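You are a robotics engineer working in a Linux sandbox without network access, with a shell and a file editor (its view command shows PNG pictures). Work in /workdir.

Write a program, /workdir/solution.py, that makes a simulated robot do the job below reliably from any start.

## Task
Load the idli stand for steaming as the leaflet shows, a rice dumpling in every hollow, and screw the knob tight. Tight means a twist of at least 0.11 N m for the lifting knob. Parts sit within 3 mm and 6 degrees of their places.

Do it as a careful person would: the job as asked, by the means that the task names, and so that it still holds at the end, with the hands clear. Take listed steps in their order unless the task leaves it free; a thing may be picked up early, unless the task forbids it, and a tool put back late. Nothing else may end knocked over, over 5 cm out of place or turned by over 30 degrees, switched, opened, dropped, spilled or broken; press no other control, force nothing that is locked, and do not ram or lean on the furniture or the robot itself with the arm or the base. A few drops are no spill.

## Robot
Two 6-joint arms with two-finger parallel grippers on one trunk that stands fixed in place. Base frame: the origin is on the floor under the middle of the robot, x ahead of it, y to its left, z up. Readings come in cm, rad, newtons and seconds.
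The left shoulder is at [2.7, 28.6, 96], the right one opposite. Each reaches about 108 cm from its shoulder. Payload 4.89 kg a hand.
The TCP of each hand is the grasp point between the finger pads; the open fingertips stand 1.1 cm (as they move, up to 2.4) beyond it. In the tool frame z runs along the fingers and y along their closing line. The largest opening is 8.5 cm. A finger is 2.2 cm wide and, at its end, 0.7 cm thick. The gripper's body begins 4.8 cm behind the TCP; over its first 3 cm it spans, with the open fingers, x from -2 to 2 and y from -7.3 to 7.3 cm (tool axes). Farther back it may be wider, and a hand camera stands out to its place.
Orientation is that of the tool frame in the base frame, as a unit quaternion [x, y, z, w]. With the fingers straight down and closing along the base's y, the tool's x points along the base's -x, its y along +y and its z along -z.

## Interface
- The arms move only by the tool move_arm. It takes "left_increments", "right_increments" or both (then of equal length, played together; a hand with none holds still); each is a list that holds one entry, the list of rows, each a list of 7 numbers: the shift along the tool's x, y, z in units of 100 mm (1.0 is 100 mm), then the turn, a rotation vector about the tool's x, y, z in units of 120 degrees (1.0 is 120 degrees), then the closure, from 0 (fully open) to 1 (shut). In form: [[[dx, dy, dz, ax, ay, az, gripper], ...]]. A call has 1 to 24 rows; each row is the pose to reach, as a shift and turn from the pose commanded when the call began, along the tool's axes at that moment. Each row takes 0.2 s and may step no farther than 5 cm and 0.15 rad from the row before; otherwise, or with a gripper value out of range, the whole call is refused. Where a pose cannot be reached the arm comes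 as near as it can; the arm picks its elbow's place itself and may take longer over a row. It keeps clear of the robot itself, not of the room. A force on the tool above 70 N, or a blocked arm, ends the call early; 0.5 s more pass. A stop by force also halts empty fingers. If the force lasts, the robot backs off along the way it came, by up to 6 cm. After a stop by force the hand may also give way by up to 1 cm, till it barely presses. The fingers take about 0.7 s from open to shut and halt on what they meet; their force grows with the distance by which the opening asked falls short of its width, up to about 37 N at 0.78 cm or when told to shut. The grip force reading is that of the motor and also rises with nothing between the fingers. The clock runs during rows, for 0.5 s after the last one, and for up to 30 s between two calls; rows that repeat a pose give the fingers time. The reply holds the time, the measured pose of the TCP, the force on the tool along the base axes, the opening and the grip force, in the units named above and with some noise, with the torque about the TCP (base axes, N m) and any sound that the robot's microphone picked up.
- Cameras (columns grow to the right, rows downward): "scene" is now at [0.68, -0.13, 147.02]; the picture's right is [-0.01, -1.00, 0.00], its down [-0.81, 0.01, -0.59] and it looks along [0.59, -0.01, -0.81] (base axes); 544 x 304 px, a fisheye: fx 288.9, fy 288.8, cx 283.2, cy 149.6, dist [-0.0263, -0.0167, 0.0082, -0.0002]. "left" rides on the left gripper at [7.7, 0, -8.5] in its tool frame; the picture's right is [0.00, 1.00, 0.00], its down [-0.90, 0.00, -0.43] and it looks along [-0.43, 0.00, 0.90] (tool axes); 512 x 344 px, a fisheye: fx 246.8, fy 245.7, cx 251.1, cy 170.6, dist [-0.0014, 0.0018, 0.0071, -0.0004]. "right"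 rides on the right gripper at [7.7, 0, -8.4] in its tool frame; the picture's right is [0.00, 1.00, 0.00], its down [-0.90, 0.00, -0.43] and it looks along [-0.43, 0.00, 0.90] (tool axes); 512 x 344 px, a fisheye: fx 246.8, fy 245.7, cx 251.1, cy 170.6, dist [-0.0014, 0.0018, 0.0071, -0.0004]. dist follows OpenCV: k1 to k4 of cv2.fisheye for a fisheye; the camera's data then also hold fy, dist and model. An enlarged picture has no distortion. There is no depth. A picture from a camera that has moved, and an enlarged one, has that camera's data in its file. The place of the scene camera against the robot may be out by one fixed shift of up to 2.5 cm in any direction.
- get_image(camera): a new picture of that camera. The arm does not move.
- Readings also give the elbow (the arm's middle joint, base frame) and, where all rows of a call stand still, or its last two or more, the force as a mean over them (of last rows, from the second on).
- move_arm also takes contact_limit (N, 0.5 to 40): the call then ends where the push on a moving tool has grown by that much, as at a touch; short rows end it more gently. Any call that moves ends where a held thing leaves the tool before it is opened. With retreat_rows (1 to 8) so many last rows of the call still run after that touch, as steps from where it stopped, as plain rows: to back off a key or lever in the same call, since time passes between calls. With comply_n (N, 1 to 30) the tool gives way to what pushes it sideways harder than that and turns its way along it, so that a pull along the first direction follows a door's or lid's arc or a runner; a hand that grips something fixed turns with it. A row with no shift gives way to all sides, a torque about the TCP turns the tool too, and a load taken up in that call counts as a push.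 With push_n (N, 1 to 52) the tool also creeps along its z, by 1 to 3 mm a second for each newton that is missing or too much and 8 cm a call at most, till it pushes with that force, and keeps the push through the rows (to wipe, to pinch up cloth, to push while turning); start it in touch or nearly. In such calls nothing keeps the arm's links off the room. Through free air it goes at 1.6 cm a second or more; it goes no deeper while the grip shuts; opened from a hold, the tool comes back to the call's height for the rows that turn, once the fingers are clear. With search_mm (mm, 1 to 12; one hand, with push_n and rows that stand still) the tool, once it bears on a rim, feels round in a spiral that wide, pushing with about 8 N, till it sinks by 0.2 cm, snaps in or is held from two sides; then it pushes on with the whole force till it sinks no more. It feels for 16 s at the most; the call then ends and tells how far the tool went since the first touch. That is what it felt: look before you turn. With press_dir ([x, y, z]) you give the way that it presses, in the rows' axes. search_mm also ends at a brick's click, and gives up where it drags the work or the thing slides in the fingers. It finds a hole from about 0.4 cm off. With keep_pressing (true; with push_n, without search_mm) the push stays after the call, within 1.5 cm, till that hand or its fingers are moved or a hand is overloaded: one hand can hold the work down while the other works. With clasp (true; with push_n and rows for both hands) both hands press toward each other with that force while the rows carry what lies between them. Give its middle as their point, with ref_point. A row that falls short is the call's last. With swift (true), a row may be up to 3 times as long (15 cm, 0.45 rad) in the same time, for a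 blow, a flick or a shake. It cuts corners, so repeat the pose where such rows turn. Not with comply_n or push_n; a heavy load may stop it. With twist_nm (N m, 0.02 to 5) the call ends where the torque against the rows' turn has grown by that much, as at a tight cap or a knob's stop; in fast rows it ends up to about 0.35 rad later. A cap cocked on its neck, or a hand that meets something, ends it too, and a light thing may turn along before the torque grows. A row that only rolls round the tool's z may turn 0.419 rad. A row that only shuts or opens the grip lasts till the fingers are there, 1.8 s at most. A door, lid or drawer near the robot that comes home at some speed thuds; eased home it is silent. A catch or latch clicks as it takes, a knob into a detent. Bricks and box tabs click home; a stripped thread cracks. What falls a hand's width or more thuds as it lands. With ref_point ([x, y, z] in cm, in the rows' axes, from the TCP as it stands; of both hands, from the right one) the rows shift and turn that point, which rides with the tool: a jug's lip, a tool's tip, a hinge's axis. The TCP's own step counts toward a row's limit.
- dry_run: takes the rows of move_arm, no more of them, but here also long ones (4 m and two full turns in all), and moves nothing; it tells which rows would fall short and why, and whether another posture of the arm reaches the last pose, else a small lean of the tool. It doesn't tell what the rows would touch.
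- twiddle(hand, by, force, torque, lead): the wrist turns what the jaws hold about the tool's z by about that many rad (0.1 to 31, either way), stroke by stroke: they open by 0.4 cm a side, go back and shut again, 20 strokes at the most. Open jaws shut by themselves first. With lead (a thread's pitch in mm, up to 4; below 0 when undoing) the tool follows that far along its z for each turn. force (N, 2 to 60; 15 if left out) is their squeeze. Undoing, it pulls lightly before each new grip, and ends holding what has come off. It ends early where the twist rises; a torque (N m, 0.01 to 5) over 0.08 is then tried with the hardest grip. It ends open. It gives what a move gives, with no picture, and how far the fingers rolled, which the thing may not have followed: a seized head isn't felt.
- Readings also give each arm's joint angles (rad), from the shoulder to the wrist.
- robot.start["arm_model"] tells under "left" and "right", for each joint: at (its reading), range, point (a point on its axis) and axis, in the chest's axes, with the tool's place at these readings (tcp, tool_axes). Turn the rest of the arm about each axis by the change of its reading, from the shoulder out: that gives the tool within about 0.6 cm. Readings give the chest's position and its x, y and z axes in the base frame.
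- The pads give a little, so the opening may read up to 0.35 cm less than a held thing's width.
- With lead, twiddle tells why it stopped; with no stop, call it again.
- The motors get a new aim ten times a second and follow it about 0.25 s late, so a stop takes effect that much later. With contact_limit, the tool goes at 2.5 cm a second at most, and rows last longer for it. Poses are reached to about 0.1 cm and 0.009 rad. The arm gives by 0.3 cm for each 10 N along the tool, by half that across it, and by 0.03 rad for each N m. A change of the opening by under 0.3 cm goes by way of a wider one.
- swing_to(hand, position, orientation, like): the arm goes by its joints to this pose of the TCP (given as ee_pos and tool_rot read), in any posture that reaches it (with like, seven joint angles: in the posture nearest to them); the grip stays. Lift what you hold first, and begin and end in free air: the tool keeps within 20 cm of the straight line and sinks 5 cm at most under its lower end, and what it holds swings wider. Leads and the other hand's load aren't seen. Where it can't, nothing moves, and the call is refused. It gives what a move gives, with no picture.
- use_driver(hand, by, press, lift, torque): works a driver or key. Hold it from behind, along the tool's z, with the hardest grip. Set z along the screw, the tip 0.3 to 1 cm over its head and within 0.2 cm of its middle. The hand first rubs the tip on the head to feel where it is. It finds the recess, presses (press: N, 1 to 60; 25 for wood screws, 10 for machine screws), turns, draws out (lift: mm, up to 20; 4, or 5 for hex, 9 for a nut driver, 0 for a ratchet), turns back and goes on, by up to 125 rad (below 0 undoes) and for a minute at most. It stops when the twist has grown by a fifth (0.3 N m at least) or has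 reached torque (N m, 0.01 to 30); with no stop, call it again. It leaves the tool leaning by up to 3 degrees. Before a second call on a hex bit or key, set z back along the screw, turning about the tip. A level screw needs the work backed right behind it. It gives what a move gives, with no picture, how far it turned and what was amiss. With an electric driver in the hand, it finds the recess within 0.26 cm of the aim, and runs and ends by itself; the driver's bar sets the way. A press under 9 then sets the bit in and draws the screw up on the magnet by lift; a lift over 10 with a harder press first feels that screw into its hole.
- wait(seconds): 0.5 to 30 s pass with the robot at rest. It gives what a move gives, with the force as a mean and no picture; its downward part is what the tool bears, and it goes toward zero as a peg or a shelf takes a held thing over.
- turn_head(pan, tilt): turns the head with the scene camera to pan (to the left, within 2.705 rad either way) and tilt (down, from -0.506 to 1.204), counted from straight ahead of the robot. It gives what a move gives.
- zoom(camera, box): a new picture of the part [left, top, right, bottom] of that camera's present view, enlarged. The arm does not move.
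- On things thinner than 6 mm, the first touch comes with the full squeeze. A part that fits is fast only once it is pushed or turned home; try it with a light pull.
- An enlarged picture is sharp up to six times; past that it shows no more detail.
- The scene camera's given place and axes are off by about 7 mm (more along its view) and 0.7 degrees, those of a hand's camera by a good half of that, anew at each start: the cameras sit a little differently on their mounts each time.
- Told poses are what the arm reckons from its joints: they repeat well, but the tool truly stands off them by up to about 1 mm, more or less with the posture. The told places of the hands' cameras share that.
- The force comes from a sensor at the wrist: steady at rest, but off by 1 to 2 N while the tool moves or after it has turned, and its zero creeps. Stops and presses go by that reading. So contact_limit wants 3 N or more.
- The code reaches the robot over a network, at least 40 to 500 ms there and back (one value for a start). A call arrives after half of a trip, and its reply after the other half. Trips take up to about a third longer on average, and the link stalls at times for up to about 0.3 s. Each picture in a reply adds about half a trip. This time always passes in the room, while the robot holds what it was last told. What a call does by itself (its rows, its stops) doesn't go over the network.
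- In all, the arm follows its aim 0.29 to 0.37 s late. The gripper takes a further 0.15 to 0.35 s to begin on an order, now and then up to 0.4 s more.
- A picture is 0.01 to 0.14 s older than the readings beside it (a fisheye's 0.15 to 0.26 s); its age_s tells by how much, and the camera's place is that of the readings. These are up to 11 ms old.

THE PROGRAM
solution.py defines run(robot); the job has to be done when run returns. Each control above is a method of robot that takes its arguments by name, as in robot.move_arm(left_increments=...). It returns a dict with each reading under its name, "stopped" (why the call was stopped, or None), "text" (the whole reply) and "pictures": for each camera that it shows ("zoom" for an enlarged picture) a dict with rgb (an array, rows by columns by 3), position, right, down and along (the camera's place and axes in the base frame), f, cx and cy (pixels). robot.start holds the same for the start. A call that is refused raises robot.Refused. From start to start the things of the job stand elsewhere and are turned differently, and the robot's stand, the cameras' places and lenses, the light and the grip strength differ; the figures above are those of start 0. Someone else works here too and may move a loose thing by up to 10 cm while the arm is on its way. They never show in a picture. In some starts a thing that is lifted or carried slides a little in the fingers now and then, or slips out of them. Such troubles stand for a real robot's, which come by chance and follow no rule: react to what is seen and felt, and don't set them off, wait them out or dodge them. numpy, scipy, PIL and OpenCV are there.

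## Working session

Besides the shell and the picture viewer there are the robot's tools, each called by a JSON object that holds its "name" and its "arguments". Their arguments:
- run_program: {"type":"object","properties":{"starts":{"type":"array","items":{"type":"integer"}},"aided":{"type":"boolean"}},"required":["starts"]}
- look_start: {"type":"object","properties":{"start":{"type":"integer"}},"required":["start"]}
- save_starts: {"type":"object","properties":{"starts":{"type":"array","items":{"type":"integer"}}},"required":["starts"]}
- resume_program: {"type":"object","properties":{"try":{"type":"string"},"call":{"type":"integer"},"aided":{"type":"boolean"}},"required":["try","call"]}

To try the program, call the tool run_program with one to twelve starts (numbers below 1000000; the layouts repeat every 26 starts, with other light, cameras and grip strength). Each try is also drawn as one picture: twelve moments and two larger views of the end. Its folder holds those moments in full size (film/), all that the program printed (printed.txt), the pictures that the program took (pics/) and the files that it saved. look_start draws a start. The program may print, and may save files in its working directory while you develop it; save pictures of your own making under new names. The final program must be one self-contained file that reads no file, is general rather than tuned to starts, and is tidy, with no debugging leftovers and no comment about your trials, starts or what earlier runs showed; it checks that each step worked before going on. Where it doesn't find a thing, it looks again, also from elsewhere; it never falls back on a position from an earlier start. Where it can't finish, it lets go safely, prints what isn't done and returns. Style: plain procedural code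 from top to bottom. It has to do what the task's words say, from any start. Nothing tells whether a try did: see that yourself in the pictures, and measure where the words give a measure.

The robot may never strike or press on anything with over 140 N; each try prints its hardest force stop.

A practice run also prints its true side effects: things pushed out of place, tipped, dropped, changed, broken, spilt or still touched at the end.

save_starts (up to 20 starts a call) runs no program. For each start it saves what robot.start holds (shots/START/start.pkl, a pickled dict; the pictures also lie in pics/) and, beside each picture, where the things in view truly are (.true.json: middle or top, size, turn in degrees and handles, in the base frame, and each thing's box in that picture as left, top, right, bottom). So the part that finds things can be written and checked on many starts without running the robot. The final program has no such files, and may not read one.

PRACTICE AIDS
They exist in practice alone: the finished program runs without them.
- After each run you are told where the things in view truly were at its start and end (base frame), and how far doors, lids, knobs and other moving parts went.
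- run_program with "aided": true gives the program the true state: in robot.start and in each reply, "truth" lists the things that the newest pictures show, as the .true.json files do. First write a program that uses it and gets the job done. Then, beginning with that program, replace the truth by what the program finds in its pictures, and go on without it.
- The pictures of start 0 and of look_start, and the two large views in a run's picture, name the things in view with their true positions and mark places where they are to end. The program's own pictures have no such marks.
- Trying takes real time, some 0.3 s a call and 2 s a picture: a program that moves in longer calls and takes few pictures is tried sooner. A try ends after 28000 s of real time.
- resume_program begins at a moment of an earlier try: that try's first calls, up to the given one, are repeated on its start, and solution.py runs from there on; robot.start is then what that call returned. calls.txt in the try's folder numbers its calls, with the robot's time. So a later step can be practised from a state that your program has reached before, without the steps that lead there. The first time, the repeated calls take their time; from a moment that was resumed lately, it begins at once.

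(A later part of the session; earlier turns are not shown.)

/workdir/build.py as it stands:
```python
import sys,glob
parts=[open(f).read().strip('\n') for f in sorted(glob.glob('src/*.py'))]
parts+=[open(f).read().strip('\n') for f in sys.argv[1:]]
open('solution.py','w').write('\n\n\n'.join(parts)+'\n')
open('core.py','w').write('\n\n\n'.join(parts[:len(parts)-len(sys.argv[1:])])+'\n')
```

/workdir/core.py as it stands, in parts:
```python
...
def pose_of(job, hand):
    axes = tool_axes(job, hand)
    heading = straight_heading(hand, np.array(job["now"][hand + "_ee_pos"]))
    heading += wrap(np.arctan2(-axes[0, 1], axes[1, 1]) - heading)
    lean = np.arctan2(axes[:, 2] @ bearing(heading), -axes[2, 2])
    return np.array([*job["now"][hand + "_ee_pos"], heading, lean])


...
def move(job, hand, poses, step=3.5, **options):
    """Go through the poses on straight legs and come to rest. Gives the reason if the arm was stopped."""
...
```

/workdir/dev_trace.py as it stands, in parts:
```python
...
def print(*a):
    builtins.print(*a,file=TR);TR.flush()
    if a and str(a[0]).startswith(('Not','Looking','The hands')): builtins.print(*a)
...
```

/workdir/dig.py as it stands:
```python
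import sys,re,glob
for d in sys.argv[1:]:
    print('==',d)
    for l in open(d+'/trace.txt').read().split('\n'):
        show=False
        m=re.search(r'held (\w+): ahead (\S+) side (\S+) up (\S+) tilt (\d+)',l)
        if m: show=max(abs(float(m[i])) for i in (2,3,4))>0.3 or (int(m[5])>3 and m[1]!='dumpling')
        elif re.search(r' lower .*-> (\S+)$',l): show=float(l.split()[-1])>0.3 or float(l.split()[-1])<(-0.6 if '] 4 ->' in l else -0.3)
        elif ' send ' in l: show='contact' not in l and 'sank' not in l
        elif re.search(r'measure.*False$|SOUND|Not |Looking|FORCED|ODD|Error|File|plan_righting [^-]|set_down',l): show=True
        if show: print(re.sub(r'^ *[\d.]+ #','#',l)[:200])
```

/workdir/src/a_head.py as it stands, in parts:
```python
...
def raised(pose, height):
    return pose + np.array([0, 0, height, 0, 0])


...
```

```bash
cd /workdir && python3 dig.py runs/026_start56 runs/026_start58 runs/026_start59 | cut -c1-170; sed -n 42,50p runs/025_start7/calls.txt | cut -c1-200; cat dev_tq.py | head -30
```

```text
== runs/026_start56
FORCED SLIP plate [80.3 -6.4 93.86 h-7 l36] stand [80.99 -6.55 74.  ]
Looking again, as the plate slipped out of the fingers.
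FORCED SLIP plate [82.0 -0.1 94.91 h-22 l36] stand [80.91 -6.61 74.  ]
Looking again, as the plate slipped out of the fingers.
FORCED SLIP dumpling [76.0 -8.4 93.25 h16 l34] stand [80.92 -6.59 74.  ]
Looking again, as the dumpling slipped out of the fingers.
Looking again, as the fingers did not get hold of the spacer.
FORCED SLIP plate [71.2 23.0 88.90 h10 l36] stand [81.   -6.56 74.  ]
Looking again, as the plate slipped out of the fingers.
FORCED SLIP dumpling [81.3 -2.5 93.30 h35 l22] stand [81.01 -6.63 74.  ]
Looking again, as the dumpling slipped out of the fingers.
FORCED SLIP knob [81.7 -7.6 94.19 h23 l15] stand [80.94 -6.69 74.  ]
Looking again, as the knob slipped out of the fingers.
   ODD ['knob [95.0, -13.9, 75.7] tilt 90']
   plan_righting 1.58 right [94.7 -14.0 76.66 h36 l10] [66.0 -17.0 76.50 h75 l0]
   plan_righting 2.84 right [64.5 -16.7 76.60 h-18 l45] [67.6 -53.6 76.60 h15 l-45]
   plan_righting 2.92 left [64.5 -16.7 76.60 h-18 l45] [67.6 10.6 76.60 h-15 l-45]
#509 lower [67.6 10.6 76.60 h-15 l-45] 3 -> 0.81
FORCED SLIP knob [74.3 1.0 94.17 h23 l15] stand [80.94 -6.63 74.  ]
Looking again, as the knob slipped out of the fingers.
   ODD ['knob [73.4, 12.9, 75.7] tilt 180']
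   plan_righting 1.40 right [71.9 12.2 76.60 h30 l45] [67.6 -53.6 76.60 h15 l-45]
   plan_righting 1.46 left [71.8 13.3 76.60 h-12 l45] [67.6 10.6 76.60 h-15 l-45]
#570 lower [67.6 10.6 76.60 h-15 l-45] 3 -> 0.68
   plan_righting 2.78 right [65.3 11.4 76.60 h-18 l45] [67.6 -53.6 76.60 h15 l-45]
   plan_righting 2.87 left [65.3 11.4 76.60 h-18 l45] [67.4 4.8 76.60 h30 l-45]
#589 lower [67.4 4.8 76.60 h30 l-45] 3 -> 0.75
== runs/026_start58
FORCED SLIP plate [78.9 -1.4 94.84 h-5 l36] stand [81.06 -4.46 74.  ]
Looking again, as the plate slipped out of the fingers.
#84 lower [80.4 -4.4 79.66 h-11 l36] -> 13.19
FORCED SLIP spacer [86.5 -3.5 93.21 h23 l27] stand [81.  -4.4 74. ]
Looking again, as the spacer slipped out of the fingers.
   ODD ['spacer [96.8, -4.6, 75.0] tilt 90']
   plan_righting 1.62 right [96.0 -4.7 76.75 h24 l25] [66.0 -10.0 76.50 h75 l0]
   plan_righting 2.66 left [96.1 -2.7 76.52 h-66 l50] [67.4 10.6 76.67 h-15 l-40]
Looking again, as the fingers did not get hold of the spacer.
   ODD ['spacer [96.8, -4.6, 75.0] tilt 90']
   plan_righting 1.62 right [96.0 -4.7 76.75 h24 l25] [66.0 -10.0 76.50 h75 l0]
   plan_righting 2.66 left [96.1 -2.7 76.52 h-66 l50] [67.4 10.6 76.67 h-15 l-40]
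Looking again, as the fingers did not get hold of the spacer.
   ODD ['spacer [96.8, -4.6, 75.0] tilt 90']
   plan_righting 1.62 right [96.0 -4.7 76.75 h24 l25] [66.0 -10.0 76.50 h75 l0]
   plan_righting 2.66 left [96.1 -2.7 76.52 h-66 l50] [67.4 10.6 76.67 h-15 l-40]
FORCED SLIP spacer [74.5 -15.7 93.23 h10 l27] stand [81.11 -4.47 74.  ]
Looking again, as the spacer slipped out of the fingers.
   ODD ['spacer [71.8, -8.4, 75.0] tilt 90']
   plan_righting 1.71 right [71.9 -8.3 76.50 h12 l0] [66.0 -10.0 76.50 h75 l0]
   plan_righting 1.65 left [71.9 -8.3 76.50 h12 l0] [66.0 -10.0 76.50 h-75 l0]
   plan_righting 2.92 right [67.5 -10.5 76.60 h-18 l-45] [64.6 -61.2 76.60 h-30 l45]
   plan_righting 2.86 left [64.5 -9.5 76.60 h-18 l45] [67.6 2.4 76.60 h15 l-45]
Looking again, as the fingers did not get hold of the spacer.
FORCED SLIP knob [81.9 -30.6 91.91 h-8 l15] stand [81.2  -4.41 74.  ]
Looking again, as the knob slipped out of the fingers.
FORCED SLIP knob [81.8 -26.9 92.37 h1 l15] stand [81.11 -4.43 74.  ]
Looking again, as the knob slipped out of the fingers.
== runs/026_start59
FORCED SLIP plate [85.7 -9.6 94.46 h-12 l36] stand [86.38 -9.61 74.  ]
Looking again, as the plate slipped out of the fingers.
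FORCED SLIP spacer [86.3 -9.7 93.25 h13 l27] stand [86.47 -9.65 74.  ]
Looking again, as the spacer slipped out of the fingers.
   ODD ['spacer [90.0, -9.5, 77.8] tilt 90 UNSEEN']
FORCED SLIP spacer [79.7 -35.1 90.98 h-7 l27] stand [86.46 -9.67 74.  ]
Looking again, as the spacer slipped out of the fingers.
   ODD ['spacer [90.0, -9.5, 77.8] tilt 90 UNSEEN']
FORCED SLIP plate [85.7 -9.4 93.85 h-25 l36] stand [86.3  -9.69 74.  ]
Looking again, as the plate slipped out of the fingers.
   ODD ['spacer [90.0, -9.5, 77.8] tilt 90 UNSEEN']
FORCED SLIP dumpling [82.9 -10.1 93.48 h-31 l22] stand [86.55 -9.6  74.  ]
Looking again, as the dumpling slipped out of the fingers.
   ODD ['spacer [90.0, -9.5, 77.8] tilt 90 UNSEEN']
Looking again, as no spacer was found where a hand can take it.
   ODD ['spacer [90.0, -9.5, 77.8] tilt 90 UNSEEN']
Looking again, as no spacer was found where a hand can take it.
   ODD ['spacer [90.0, -9.5, 77.8] tilt 90 UNSEEN']
Looking again, as no spacer was found where a hand can take it.
   ODD ['spacer [90.0, -9.5, 77.8] tilt 90 UNSEEN']
Looking again, as no spacer was found where a hand can take it.
   ODD ['spacer [90.0, -9.5, 77.8] tilt 90 UNSEEN']
Looking again, as no spacer was found where a hand can take it.
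   ODD ['spacer [90.0, -9.5, 77.8] tilt 90 UNSEEN']
Looking again, as no spacer was found where a hand can take it.
   ODD ['spacer [90.0, -9.5, 77.8] tilt 90 UNSEEN']
Looking again, as no spacer was found where a hand can take it.
   ODD ['spacer [90.0, -9.5, 77.8] tilt 90 UNSEEN']
Not done, as no spacer was found where a hand can take it. The knob is not tight. Parts not on the stand: 1 plate, 3 dumpling, 1 spacer, 1 knob.
42 85.3 s move_arm
43 90.7 s move_arm
44 91.1 s get_image
45 93.2 s move_arm
46 96.1 s move_arm
47 98.1 s move_arm
48 100.3 s move_arm
49 102.4 s move_arm
50 104.3 s move_arm
def run(robot):
    job={"robot":robot,"now":robot.start,"closure":{"left":0,"right":.5}}
    hand='right'
    def tr(tag=''):
        r=robot.get_image(camera=hand)
        T={t['name']:t for t in r['truth']};k,f=T['lifting knob'],T['stand foot']
        n=job['now']
        print(tag,'rel',(k['yaw']-f['yaw'])%360,'foot',f['yaw'],f['centre'][:2],'hand %.1f'%(pose_of(job,hand)[3]/DEG),n[hand+'_ft_torque'][2],n[hand+'_ee_pos'][2])
    set_fingers(job,hand,4.85);tr('begin')
    for T in (0.07,0.11,0.11,0.15,0.15,0.13):
        r=job['now']=robot.twiddle(hand=hand,by=1.2,force=15,torque=T,lead=1.25)
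        tr('%s %s %s'%(T,str(r['stopped'])[-22:],r['fingers rolled']))
    set_fingers(job,hand,1.8);out=[]
    for i in range(8):
        send(job,hand,[[0,0,0,0,0,.02/THIRD]]*3);out.append(job['now'][hand+'_ft_torque'][2])
    tr(str(out))
    set_fingers(job,hand,4.85)
```

```bash
cd /workdir && grep -B7 "did not get hold of the spacer" runs/026_start5[568]/trace.txt | grep -v "true:\|resting_pose" | cut -d/ -f2- | cut -c1-190; python3 - <<'EOF'
import re
for d,pat in (('runs/026_start58','2.66 left'),('runs/026_start55','2.57 right')):
    L=open(d+'/trace.txt').read().split('\n');i=[k for k,l in enumerate(L) if pat in l][0]
    n=int(re.search(r'#(\d+)',[l for l in L[:i] if '#' in l][-1])[1]);print(d,n)
    print(''.join(open(d+'/calls.txt').readlines()[n-1:n+10]))
EOF
```

```text
026_start55/trace.txt- [102.   -28.35  74.  ]
026_start55/trace.txt- [102.15 -28.35  74.  ]
026_start55/trace.txt- [102.3  -28.35  74.  ]] -> 0.86 [102.   -30.45  74.  ] [-0.67  0.74  0.  ]
026_start55/trace.txt- 473.6 #248 examine [102.   -30.45  74.  ] -> [-0.67  0.74  0.  ]
026_start55/trace.txt-   plan_righting 2.57 right [101.2 -29.6 76.74 h-48 l30] [68.0 -29.0 76.30 h0 l-60]
026_start55/trace.txt-   plan_righting -45.72 left [103.1 -31.7 76.60 h-48 l-45] [64.4 11.4 76.60 h-15 l45]
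026_start55/trace.txt- 486.3 #252 send right -> stopped in row 6 (right hand): contact
026_start55/trace.txt:Looking again, as the fingers did not get hold of the spacer.
--
026_start56/trace.txt- [ 97.1  -35.25  74.  ]
026_start56/trace.txt- [ 97.25 -35.25  74.  ]] -> 0.89 [ 97.1 -37.2  74. ] [0. 0. 1.]
026_start56/trace.txt- 616.4 #261 examine [ 97.1 -37.2  74. ] -> [0. 0. 1.]
026_start56/trace.txt- 616.4 #261 stand_up [ 97.1 -37.2  74. ] -> True
026_start56/trace.txt- 616.4 #261 choose spacer [80.99 -6.62 83.1 ] None -> [96.9 -37.2 76.84 h-5 l27] [80.8 -6.7 85.94 h16 l27] right [ 97.1 -37.2  74. ]
026_start56/trace.txt- 625.0 #264 measure q0.09 [ 97.07 -37.15  74.  ] -> True
026_start56/trace.txt:Looking again, as the fingers did not get hold of the spacer.
--
026_start58/trace.txt- [96.85 -2.5  74.  ]
026_start58/trace.txt- [97.   -2.5  74.  ]
026_start58/trace.txt- [97.15 -2.5  74.  ]] -> 0.86 [96.85 -4.3  74.  ] [ 0.41 -0.91  0.  ]
026_start58/trace.txt- 346.6 #174 examine [96.85 -4.3  74.  ] -> [ 0.41 -0.91  0.  ]
026_start58/trace.txt-   plan_righting 1.62 right [96.0 -4.7 76.75 h24 l25] [66.0 -10.0 76.50 h75 l0]
026_start58/trace.txt-   plan_righting 2.66 left [96.1 -2.7 76.52 h-66 l50] [67.4 10.6 76.67 h-15 l-40]
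026_start58/trace.txt- 365.4 #179 send left -> stopped in row 6 (left hand): contact
026_start58/trace.txt:Looking again, as the fingers did not get hold of the spacer.
--
026_start58/trace.txt- [96.85 -2.25 74.  ]
026_start58/trace.txt- [97.   -2.25 74.  ]
026_start58/trace.txt- [97.15 -2.25 74.  ]] -> 0.84 [96.85 -4.35 74.  ] [-0.41  0.91  0.  ]
026_start58/trace.txt- 429.9 #214 examine [96.85 -4.35 74.  ] -> [-0.41  0.91  0.  ]
026_start58/trace.txt-   plan_righting 1.62 right [96.0 -4.7 76.75 h24 l25] [66.0 -10.0 76.50 h75 l0]
026_start58/trace.txt-   plan_righting 2.66 left [96.1 -2.7 76.52 h-66 l50] [67.4 10.6 76.67 h-15 l-40]
026_start58/trace.txt- 448.9 #219 send left -> stopped in row 6 (left hand): contact
026_start58/trace.txt:Looking again, as the fingers did not get hold of the spacer.
--
026_start58/trace.txt- 925.2 #453 lower [76.6 -6.4 84.52 h17 l22] 4 -> -0.38
026_start58/trace.txt- 928.7 #456 check_stand q0.55  -> [81.24 -4.42 80.39] (yaw 84.8 tilt 0.7)
026_start58/trace.txt- 928.7 #456 hollow_scores [81.24 -4.42 80.39] (yaw 84.8 tilt 0.7) 0 -> [1.71 1.83 1.76]
026_start58/trace.txt- 928.7 #456 choose spacer [81.11 -4.48 83.1 ] None -> [66.2 -61.8 76.84 h-55 l27] [80.9 -4.6 85.94 h17 l27] right [ 66.3 -62.   74. ]
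026_start58/trace.txt- 935.5 #459 measure q0.14 [ 66.12 -62.05  74.  ] -> True
026_start58/trace.txt:Looking again, as the fingers did not get hold of the spacer.
runs/026_start58 174
174 347.1 s zoom
175 354.8 s move_arm
176 356.1 s move_arm
177 361.4 s move_arm
178 362.9 s move_arm
179 365.4 s move_arm
180 366.8 s move_arm
181 368.6 s move_arm
182 370.4 s move_arm
183 375.4 s move_arm
184 379.4 s move_arm

runs/026_start55 248
248 473.8 s zoom
249 477.8 s move_arm
250 482.3 s move_arm
251 483.9 s move_arm
252 486.3 s move_arm
253 487.6 s move_arm
254 489.4 s move_arm
255 491.1 s move_arm
256 494.3 s move_arm
257 494.4 s get_image
258 497.5 s move_arm
```

```bash
cd /workdir && cat > dev_step.py <<'EOF'
def run(robot):
    hand='right';job={"robot":robot,"now":robot.start,"closure":{"left":0,"right":1-4.85/8.5}}
    job['now']=robot.wait(seconds=0.5)
    def tr():
        r=robot.get_image(camera=hand)
        k=[t for t in r['truth'] if 'knob' in t['name']]
        print(np.round(pose_of(job,hand),2),job['now'][hand+'_wrist_force'],k and (k[0]['centre'],k[0]['yaw']))
    tr()
    p=pose_of(job,hand)
    for h in (2,4,6,7,8,9,10):
        print(move(job,hand,[raised(p,-h)]),end=' ');tr()
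EOF
python3 build.py dev_step.py
```

```text
(no output)
```

{"name": "resume_program", "arguments": {"try": "runs/025_start7", "call": 44, "aided": true}}

```text
start 7: the program ran to its end; ended at 108 s after 16 calls; force stops 0; side effects: none; picture: runs/027_start7/film.png
truly, at the start (base frame, cm): stand foot middle [88.2, -9.3, 81.5], turned -2.0 degrees; idli plate middle [71.4, 5.0, 75.4], turned -96.0 degrees; rice dumpling middle [92.4, -52.0, 75.7], turned -143.0 degrees; rice dumpling middle [90.7, -23.1, 75.7], turned 109.0 degrees; rice dumpling middle [66.2, -56.5, 75.7], turned 0.0 degrees; brass spacer middle [73.4, -59.3, 74.9], turned -70.0 degrees; idli plate middle [67.1, 33.0, 75.4], turned -139.0 degrees; rice dumpling middle [81.3, -20.2, 75.7], turned 167.0 degrees; rice dumpling middle [69.3, -26.7, 75.7], turned -95.0 degrees; rice dumpling middle [62.2, -28.3, 75.7], turned 131.0 degrees; brass spacer middle [71.2, -9.8, 74.9], turned 179.0 degrees; idli plate middle [94.3, 27.3, 75.4], turned -55.0 degrees; rice dumpling middle [65.4, -12.0, 75.7], turned -107.0 degrees; rice dumpling middle [83.2, -38.0, 76.1], turned 42.0 degrees; rice dumpling middle [90.9, -36.7, 75.7], turned 43.0 degrees; lifting knob middle [106.3, -49.3, 75.7], turned -59.0 degrees
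truly, at the end (base frame, cm): stand foot middle [88.2, -9.3, 81.5], turned -2.0 degrees; idli plate middle [71.4, 5.0, 75.4], turned -96.0 degrees; rice dumpling middle [92.4, -52.0, 75.7], turned -143.0 degrees; rice dumpling middle [90.7, -23.1, 75.7], turned 109.0 degrees; rice dumpling middle [66.2, -56.5, 75.7], turned 0.0 degrees; brass spacer middle [73.4, -59.3, 74.9], turned -70.0 degrees; idli plate middle [67.1, 33.0, 75.4], turned -139.0 degrees; rice dumpling middle [81.3, -20.2, 75.7], turned 167.0 degrees; rice dumpling middle [69.3, -26.7, 75.7], turned -95.0 degrees; rice dumpling middle [62.2, -28.3, 75.7], turned 131.0 degrees; brass spacer middle [71.2, -9.8, 74.9], turned 179.0 degrees; idli plate middle [94.3, 27.3, 75.4], turned -55.0 degrees; rice dumpling middle [65.4, -12.0, 75.7], turned -107.0 degrees; rice dumpling middle [83.2, -38.0, 76.1], turned 42.0 degrees; rice dumpling middle [90.9, -36.7, 75.7], turned 43.0 degrees; lifting knob middle [110.2, -53.0, 75.7], turned -57.0 degrees
[105.55 -49.15  88.65  -0.21   0.52] [-0.6, 0.6, 0.0] ([106.3, -49.3, 75.7], -59.0)
None [105.53 -49.17  86.63  -0.21   0.52] [-0.4, 0.5, 0.5] ([106.3, -49.3, 75.7], -59.0)
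None [105.61 -49.13  84.65  -0.21   0.53] [-0.5, 0.1, 0.6] ([106.3, -49.3, 75.7], -59.0)
None [105.54 -49.11  82.68  -0.21   0.52] [-0.2, 0.1, 0.7] ([110.2, -53.0, 75.7], -57.0)
None [105.52 -49.2   81.68  -0.21   0.52] [0.0, 0.0, 0.7] ([110.2, -53.0, 75.7], -57.0)
None [105.52 -49.12  80.6   -0.21   0.52] [-0.3, 0.0, 0.7] ([110.2, -53.0, 75.7], -57.0)
None [105.6  -49.1   79.62  -0.21   0.52] [-0.2, 0.1, 0.7] ([110.2, -53.0, 75.7], -57.0)
None [105.51 -49.23  78.72  -0.21   0.52] [-0.1, 0.6, 1.0] ([110.2, -53.0, 75.7], -57.0)
```

```bash
cd /workdir && ls && wc -l src/*.py && cat src/a_head.py src/b_arm.py
```

```text
build.py
core.py
dev.py
dev_collect.py
dev_drop.py
dev_right.py
dev_search.py
dev_slip.py
dev_step.py
dev_tq.py
dev_trace.py
dig.py
ds.py
lay.pkl
layouts.py
lib0.py
logs.py
mont.py
mounts.pkl
mounts_f.pkl
pics
runs
shots
solution.py
src
start0
t_bundle.py
t_cal.py
t_cal2.py
t_col.py
t_draw.py
t_find.py
t_fit.py
t_geo.py
t_knob.py
t_knob2.py
t_lay.py
t_lie.py
t_lie2.py
t_lie3.py
t_meas.py
t_miss.py
t_occ.py
t_plan.py
t_right.py
t_rod.py
t_rodtip.py
t_show.py
t_slide.py
t_truth.py
t_yaw.py
t_yawplan.py
trace.txt
  103 src/a_head.py
  155 src/b_arm.py
  177 src/c_see.py
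  143 src/d_find.py
  175 src/e_plan.py
  221 src/f_look.py
  375 src/g_work.py
 1349 total
"""Load the idli stand in the leaflet's order and screw its knob tight.

Lengths are in cm and angles in rad. A pose is [x, y, z, heading, lean]: the TCP, the
direction in which the fingers point, and how far they lean from straight down. The
closing line of the fingers is always level.
"""
import itertools

import cv2
import numpy as np
from scipy.spatial.transform import Rotation

DEG = np.pi / 180
THIRD = 2 * np.pi / 3

# The table and the parts; heights count from a part's own underside.
TABLE = 74.0
FOOT_R, FOOT_H, COLLAR_H, ROD_R, ROD_H, PITCH_MM = 6.04, 0.85, 1.6, 0.4, 15.1, 1.25
PLATE_R, PLATE_H, FACE_H, HUB_R, BORE_R = 7.75, 2.8, 1.32, 1.05, 0.44
HOLLOW_R, HOLLOW_OUT, NEST_H = 2.45, 4.47, 0.38
SPACER_H = 1.9
KNOB_R, KNOB_H = 1.7, 3.5
BALL_R, BALL_H = 1.76, 1.68
TRAY_SIDE, TRAY_H, TRAY_FLOOR = 20.0, 1.4, 0.4
LEAFLET_DEPTH, LEAFLET_WIDTH, LEAFLET_H = 19.3, 42.0, 26.5
TIER = PLATE_H + SPACER_H

# The round edges of the parts: x, y, radius, height of the near and of the far half, number of points.
CIRCLES = {"foot": [(0, 0, FOOT_R, FOOT_H, FOOT_H, 48)],
           "plate": [(0, 0, PLATE_R, 1.2, 1.5, 48), (0, 0, BORE_R, PLATE_H, 2.55, 12)]
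           + [(HOLLOW_OUT * np.cos(a), HOLLOW_OUT * np.sin(a), HOLLOW_R, FACE_H, FACE_H, 24)
              for a in THIRD * np.arange(3)],
           "spacer": [(0, 0, HUB_R, 1.93, 1.97, 32), (0, 0, BORE_R, 1.8, 1.7, 16)],
           "knob": [(0, 0, 1.64, 1.95, 3.25, 40)]}
CIRCLES["rim"] = CIRCLES["plate"][:1]
SLIDE = np.eye(6)[:2]
SLIDE_AND_TURN = np.diag([1, 1, 0, 0, 0, 0.2])[[0, 1, 5]]
ROCK = np.diag([0.3, 0.3, 0.1, 0.05, 0.05, 0.2])

# The parts that can fall over, as cylinders about their middles (radius, from, to), and their tilts and heights at rest.
DRUMS = {"spacer": [(HUB_R, -0.95, 0.95), (BORE_R, -0.95, 0.95)],
         "knob": [(HUB_R, -1.8, 0.1), (1.66, 0.15, 1.45), (BORE_R, -1.8, 0)]}
RESTS = {"spacer": [(0, 0.95), (90, 1.0)], "knob": [(0, 1.75), (73, 1.5), (90, 1.65), (180, 1.85)]}

# Views from several sides: heading and lean of the hand, slant of the line of sight, camera height.
CALIBRATION_VIEWS = [(-70, 20, 35, 26), (0, 35, 48, 23), (70, 20, 35, 26), (0, 10, 33, 36)]
CLOSE_VIEWS = [(-55, 25, 38, 20), (0, 15, 22, 22), (55, 25, 38, 20)]

# The search: its area and grid, and the radius and height of the round patch that each small part makes.
AREA_X, AREA_Y, CELL = (57.0, 134.0), (-90.0, 56.0), 0.4
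SURVEY_BOXES = {"left": [[190, 10, 380, 200], [50, 65, 240, 255]],
                "right": [[62, 12, 252, 202], [185, 25, 375, 215], [300, 45, 490, 235]]}
SURVEY_SPOTS = {"right": [(74, -22), (100, -20), (100, -50), (74, -50)],
                "left": [(74, 4), (100, 6), (100, 30), (74, 30)]}
FINGERS_ROW = 200
FILLED = 1.03
COUNT = {"plate": 3, "dumpling": 9, "spacer": 2, "knob": 1}
BLOB = {"dumpling": (1.75, 1.7), "spacer": (1.15, 1.1), "knob": (1.65, 2.3)}

# How each part is held: a point of the tool, the height on the part's axis where it goes, and the part's width there.
GRIP = {"foot": (np.array([0, 0, 0.8]), 12.5, 0.8), "plate": (np.array([0.95, 0, 2.37]), 1.58, 2.0),
        "spacer": (np.array([0.95, 0, 2.37]), 0.3, 2.05), "knob": (np.array([0, 0, 1.2]), 2.6, 3.35),
        "dumpling": (np.array([0, 0, 1.4]), BALL_H, 3.5)}
LEANS = {"foot": [25, 30, 35, 40, 45], "plate": [36, 32, 28, 40, 24, 44], "spacer": [27, 22, 32, 38, 44, 50],
         "knob": [15, 8, 22, 30, 38, 44, 50], "dumpling": [22, 15, 28, 8, 34, 40, 46, 52]}
HEADINGS = np.arange(-100, 101, 4) * DEG
HOVER, PLAY, DROP, THREAD_H = 11.0, 0.75, 0.45, 0.7

# Where the knob is dabbed down round the rod's tip (ahead, aside), and its twist in N m, with margins over 0.11.
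DABS = sorted(((0.2 * column + 0.1 * (row % 2), 0.18 * row) for column in range(-4, 5) for row in range(-2, 3)),
              key=lambda dab: np.hypot(dab[0], 1.8 * dab[1]))[:30]
TWIST_AIM, TWIST_LEAST = 0.16, 0.13
PATIENCE = 8

# The arms.
SIDE = {"left": -1, "right": 1}
OTHER = {"left": "right", "right": "left"}
UPPER_ARM, FOREARM, WRIST_OFFSET, WRIST_LINK, TOOL_LENGTH = 42.5, 39.2, 13.4, 10.0, 24.2
FULL_OPENING = 8.5
CAMERA = np.array([7.7, 0, -8.5])
UPRIGHT_REACH = 87.0
REST = {"left": np.array([46.0, 30.0, 114.0, -25 * DEG, 35 * DEG]),
        "right": np.array([47.0, -38.0, 114.0, 10 * DEG, 35 * DEG])}


def wrap(angle, period=2 * np.pi):
    return (angle + period / 2) % period - period / 2


def unit(vectors):
    return vectors / np.linalg.norm(vectors, axis=-1, keepdims=True)


def bearing(angle):
    return np.stack([np.cos(angle), np.sin(angle), np.zeros_like(angle)], -1)


def raised(pose, height):
    return pose + np.array([0, 0, height, 0, 0])


def gap(a, b):
    return np.hypot(a[0] - b[0], a[1] - b[1])
# ---------------------------------------------------------------- the arm's geometry

def axes_of(pose):
    """The tool's x, y and z as columns, for one pose or an array of poses."""
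    ch, sh = np.cos(pose[..., 3]), np.sin(pose[..., 3])
    cl, sl = np.cos(pose[..., 4]), np.sin(pose[..., 4])
    return np.stack([np.stack([-ch * cl, -sh * cl, -sl], -1),
                     np.stack([-sh, ch, 0 * ch], -1),
                     np.stack([ch * sl, sh * sl, -cl], -1)], -1)


def poses_at(point, in_tool, headings, leans):
    """All poses with these headings and leans that put a point of the tool on a point of the room."""
    poses = np.array([[0, 0, 0, h, l] for l in np.atleast_1d(leans) for h in np.atleast_1d(headings)], float)
    poses[:, :3] = point - axes_of(poses) @ in_tool
    return poses


def shoulder(hand):
    return np.array([6.0, -42.0 * SIDE[hand], 96.0])


def straight_heading(hand, point):
    """The heading at which the fingers point along the arm."""
    way = point[:2] - shoulder(hand)[:2]
    return np.arctan2(way[1], way[0]) - SIDE[hand] * np.arcsin(WRIST_OFFSET / np.hypot(*way))


def posture(hand, poses):
    """The stretch that the arm has to spare (below 0: out of reach) and its two wrist housings."""
    axes = axes_of(poses)
    along = axes[..., 2]
    wrist = poses[:, :3] - TOOL_LENGTH * along - shoulder(hand)
    span = np.maximum(np.hypot(wrist[:, 0], wrist[:, 1]), WRIST_OFFSET + 1)
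    plane = np.arctan2(wrist[:, 1], wrist[:, 0]) - SIDE[hand] * np.arcsin(WRIST_OFFSET / span)
    normal = bearing(plane + np.pi / 2)
    link = unit(np.cross(along, normal))
    inner = wrist - WRIST_LINK * link
    outer = inner - SIDE[hand] * WRIST_OFFSET * normal
    spare = UPPER_ARM + FOREARM - 0.4 - np.linalg.norm(outer, axis=1)
    roll = np.arccos(np.clip(-np.sum(link * axes[..., 0], 1), -1, 1))
    awkward = (roll > 2.75) | (np.abs(np.sum(along * normal, 1)) > 0.8) | (span < 24)
    return np.where(awkward, -9.0, spare), inner + shoulder(hand), outer + shoulder(hand)


def tip_length(opening):
    """How far the fingertips stand beyond the TCP."""
    return 2.4 - 1.3 * ((opening - 1) / 7.5) ** 2


def hand_balls(opening):
    """The gripper as balls [x, y, z, radius] in the tool frame."""
    half, tip = opening / 2, tip_length(opening)
    finger = [[x, half + 0.35, tip - 0.35, 0.38] for x in (-0.75, 0, 0.75)]
    finger += [[x, half + 0.65, tip - back, 0.72] for x in (-0.45, 0.45) for back in (1.4, 2.2, 3.1)]
    finger += [[0, half + 1.1, tip - 4.4, 1.3], [0, half + 2.2, tip - 5.3, 1.3], [0, half / 2 + 3.8, -5.8, 1.4],
               [0, 5.0, -8.3, 1.6], [0, 2.3, -8.0, 2.1], [-4.4, 0.8, -9.7, 1.25], [-4.4, 0.8, -11.2, 1.25]]
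    finger += [[x, half / 2 + 1.2, -5.0, 0.9] for x in (-1.0, 1.0)]
    finger += [[x, half / 2 + y, z, 0.55] for x in (-1.45, 1.45) for y, z in ((1.3, -4.9), (0.9, -5.7), (0.7, -6.4))]
    body = [[0, 0, -7.6, 2.0], [8.0, 0, -10.2, 2.0], [5.0, 0, -11.6, 1.0], [0, 0, -24.2, 5.0]]
    body += [[0, 0, z, 4.0] for z in (-13.0, -16.0, -20.0)]
    return np.array(finger + [[x, -y, z, r] for x, y, z, r in finger] + body)


def in_box_axes(x, y, box):
    """Distances from the two middle lines of a rectangle [x, y, turn, half depth, half width]."""
    x, y, c, s = x - box[0], y - box[1], np.cos(box[2]), np.sin(box[2])
    return np.abs(c * x + s * y), np.abs(c * y - s * x)


def outside_box(x, y, box):
    ahead, aside = in_box_axes(x, y, box)
    return np.maximum(ahead - box[3], aside - box[4])


def distances(job, points, posts):
    """From each point to the wall, the tray's rim, the leaflet or a post [x, y, radius, top, rounding]."""
    x, y, z = np.moveaxis(points - [0, 0, TABLE], -1, 0)
    least = y - job["wall"]
    for post_x, post_y, radius, top, rounding in posts:
        out, over = np.hypot(x - post_x, y - post_y) - radius, z + TABLE - top
        outside = np.hypot(np.maximum(out, 0), np.maximum(over, 0))
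        least = np.minimum(least, outside + np.minimum(np.maximum(out, over), 0) - rounding)
    if job["tray"] is not None:
        least = np.minimum(least, np.hypot(outside_box(x, y, job["tray"]) + 0.3, np.maximum(z - TRAY_H + 0.4, 0)) - 0.4)
    if job["leaflet"] is not None:
        ahead, aside = in_box_axes(x, y, job["leaflet"])
        slope = unit(np.array([LEAFLET_DEPTH / 2, LEAFLET_H]))
        off_face = ahead * slope[1] - (LEAFLET_H - z) * slope[0]
        past_ridge = np.maximum((z - LEAFLET_H) * slope[1] - ahead * slope[0], 0)
        past_side = np.maximum(aside - LEAFLET_WIDTH / 2, 0)
        least = np.minimum(least, np.sqrt(off_face ** 2 + past_ridge ** 2 + past_side ** 2) - 0.3)
    return least


def clearance(job, hand, poses, balls, posts):
    """The least gap that the hand's balls and the wrist keep, for each pose."""
    _, inner, outer = posture(hand, poses)
    points = poses[:, None, :3] + np.einsum("nij,kj->nki", axes_of(poses), balls[:, :3])
    points = np.concatenate([points, inner[:, None], outer[:, None], (inner + outer)[:, None] / 2], 1)
    radii = np.concatenate([balls[:, 3], [6.0, 7.0, 5.0]])
    behind = np.concatenate([balls[:, 2] < -7, [True] * 3])
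    least = np.minimum(distances(job, points, posts), np.where(behind, points[..., 2] - TABLE, 99))
    return np.min(least - radii - 0.3 * behind, 1)


def along_path(poses, step, turn=0.12):
    """Poses at even steps along straight legs through the given poses, without the first."""
    legs = []
    for a, b in zip(poses[:-1], poses[1:]):
        count = int(np.ceil(max(np.linalg.norm(b[:3] - a[:3]) / step, np.hypot(*(b[3:] - a[3:])) / turn, 1)))
        legs.append(a + (b - a) * np.linspace(0, 1, count + 1)[1:, None])
    return np.concatenate(legs)


# ---------------------------------------------------------------- moving

def tool_axes(job, hand):
    return Rotation.from_quat(job["now"][hand + "_tool_rot"]).as_matrix()


def pose_of(job, hand):
    axes = tool_axes(job, hand)
    heading = straight_heading(hand, np.array(job["now"][hand + "_ee_pos"]))
    heading += wrap(np.arctan2(-axes[0, 1], axes[1, 1]) - heading)
    lean = np.arctan2(axes[:, 2] @ bearing(heading), -axes[2, 2])
    return np.array([*job["now"][hand + "_ee_pos"], heading, lean])


def send(job, hand, rows, **options):
    rows = [[float(v) for v in row] + [float(job["closure"][hand])] for row in rows]
    job["now"] = job["robot"].move_arm(**{hand + "_increments": [rows]}, **options)
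    return job["now"]["stopped"]


def move(job, hand, poses, step=3.5, **options):
    """Go through the poses on straight legs and come to rest. Gives the reason if the arm was stopped."""
    path = list(along_path([pose_of(job, hand), *poses], step))
    path += [path[-1]] * 2
    place, axes = np.array(job["now"][hand + "_ee_pos"]), tool_axes(job, hand)
    for first in range(0, len(path), 24):
        part = path[first:first + 24]
        rows = [[*(axes.T @ (pose[:3] - place) / 10),
                 *(Rotation.from_matrix(axes.T @ axes_of(pose)).as_rotvec() / THIRD)] for pose in part]
        stopped = send(job, hand, rows, **options)
        if stopped:
            return stopped
        place, axes = part[-1][:3], axes_of(part[-1])
    return None


def set_fingers(job, hand, opening):
    job["closure"][hand] = np.clip(1 - opening / FULL_OPENING, 0, 1)
    send(job, hand, [[0] * 6] * 3)
    return job["now"][hand + "_grip_width"]
```

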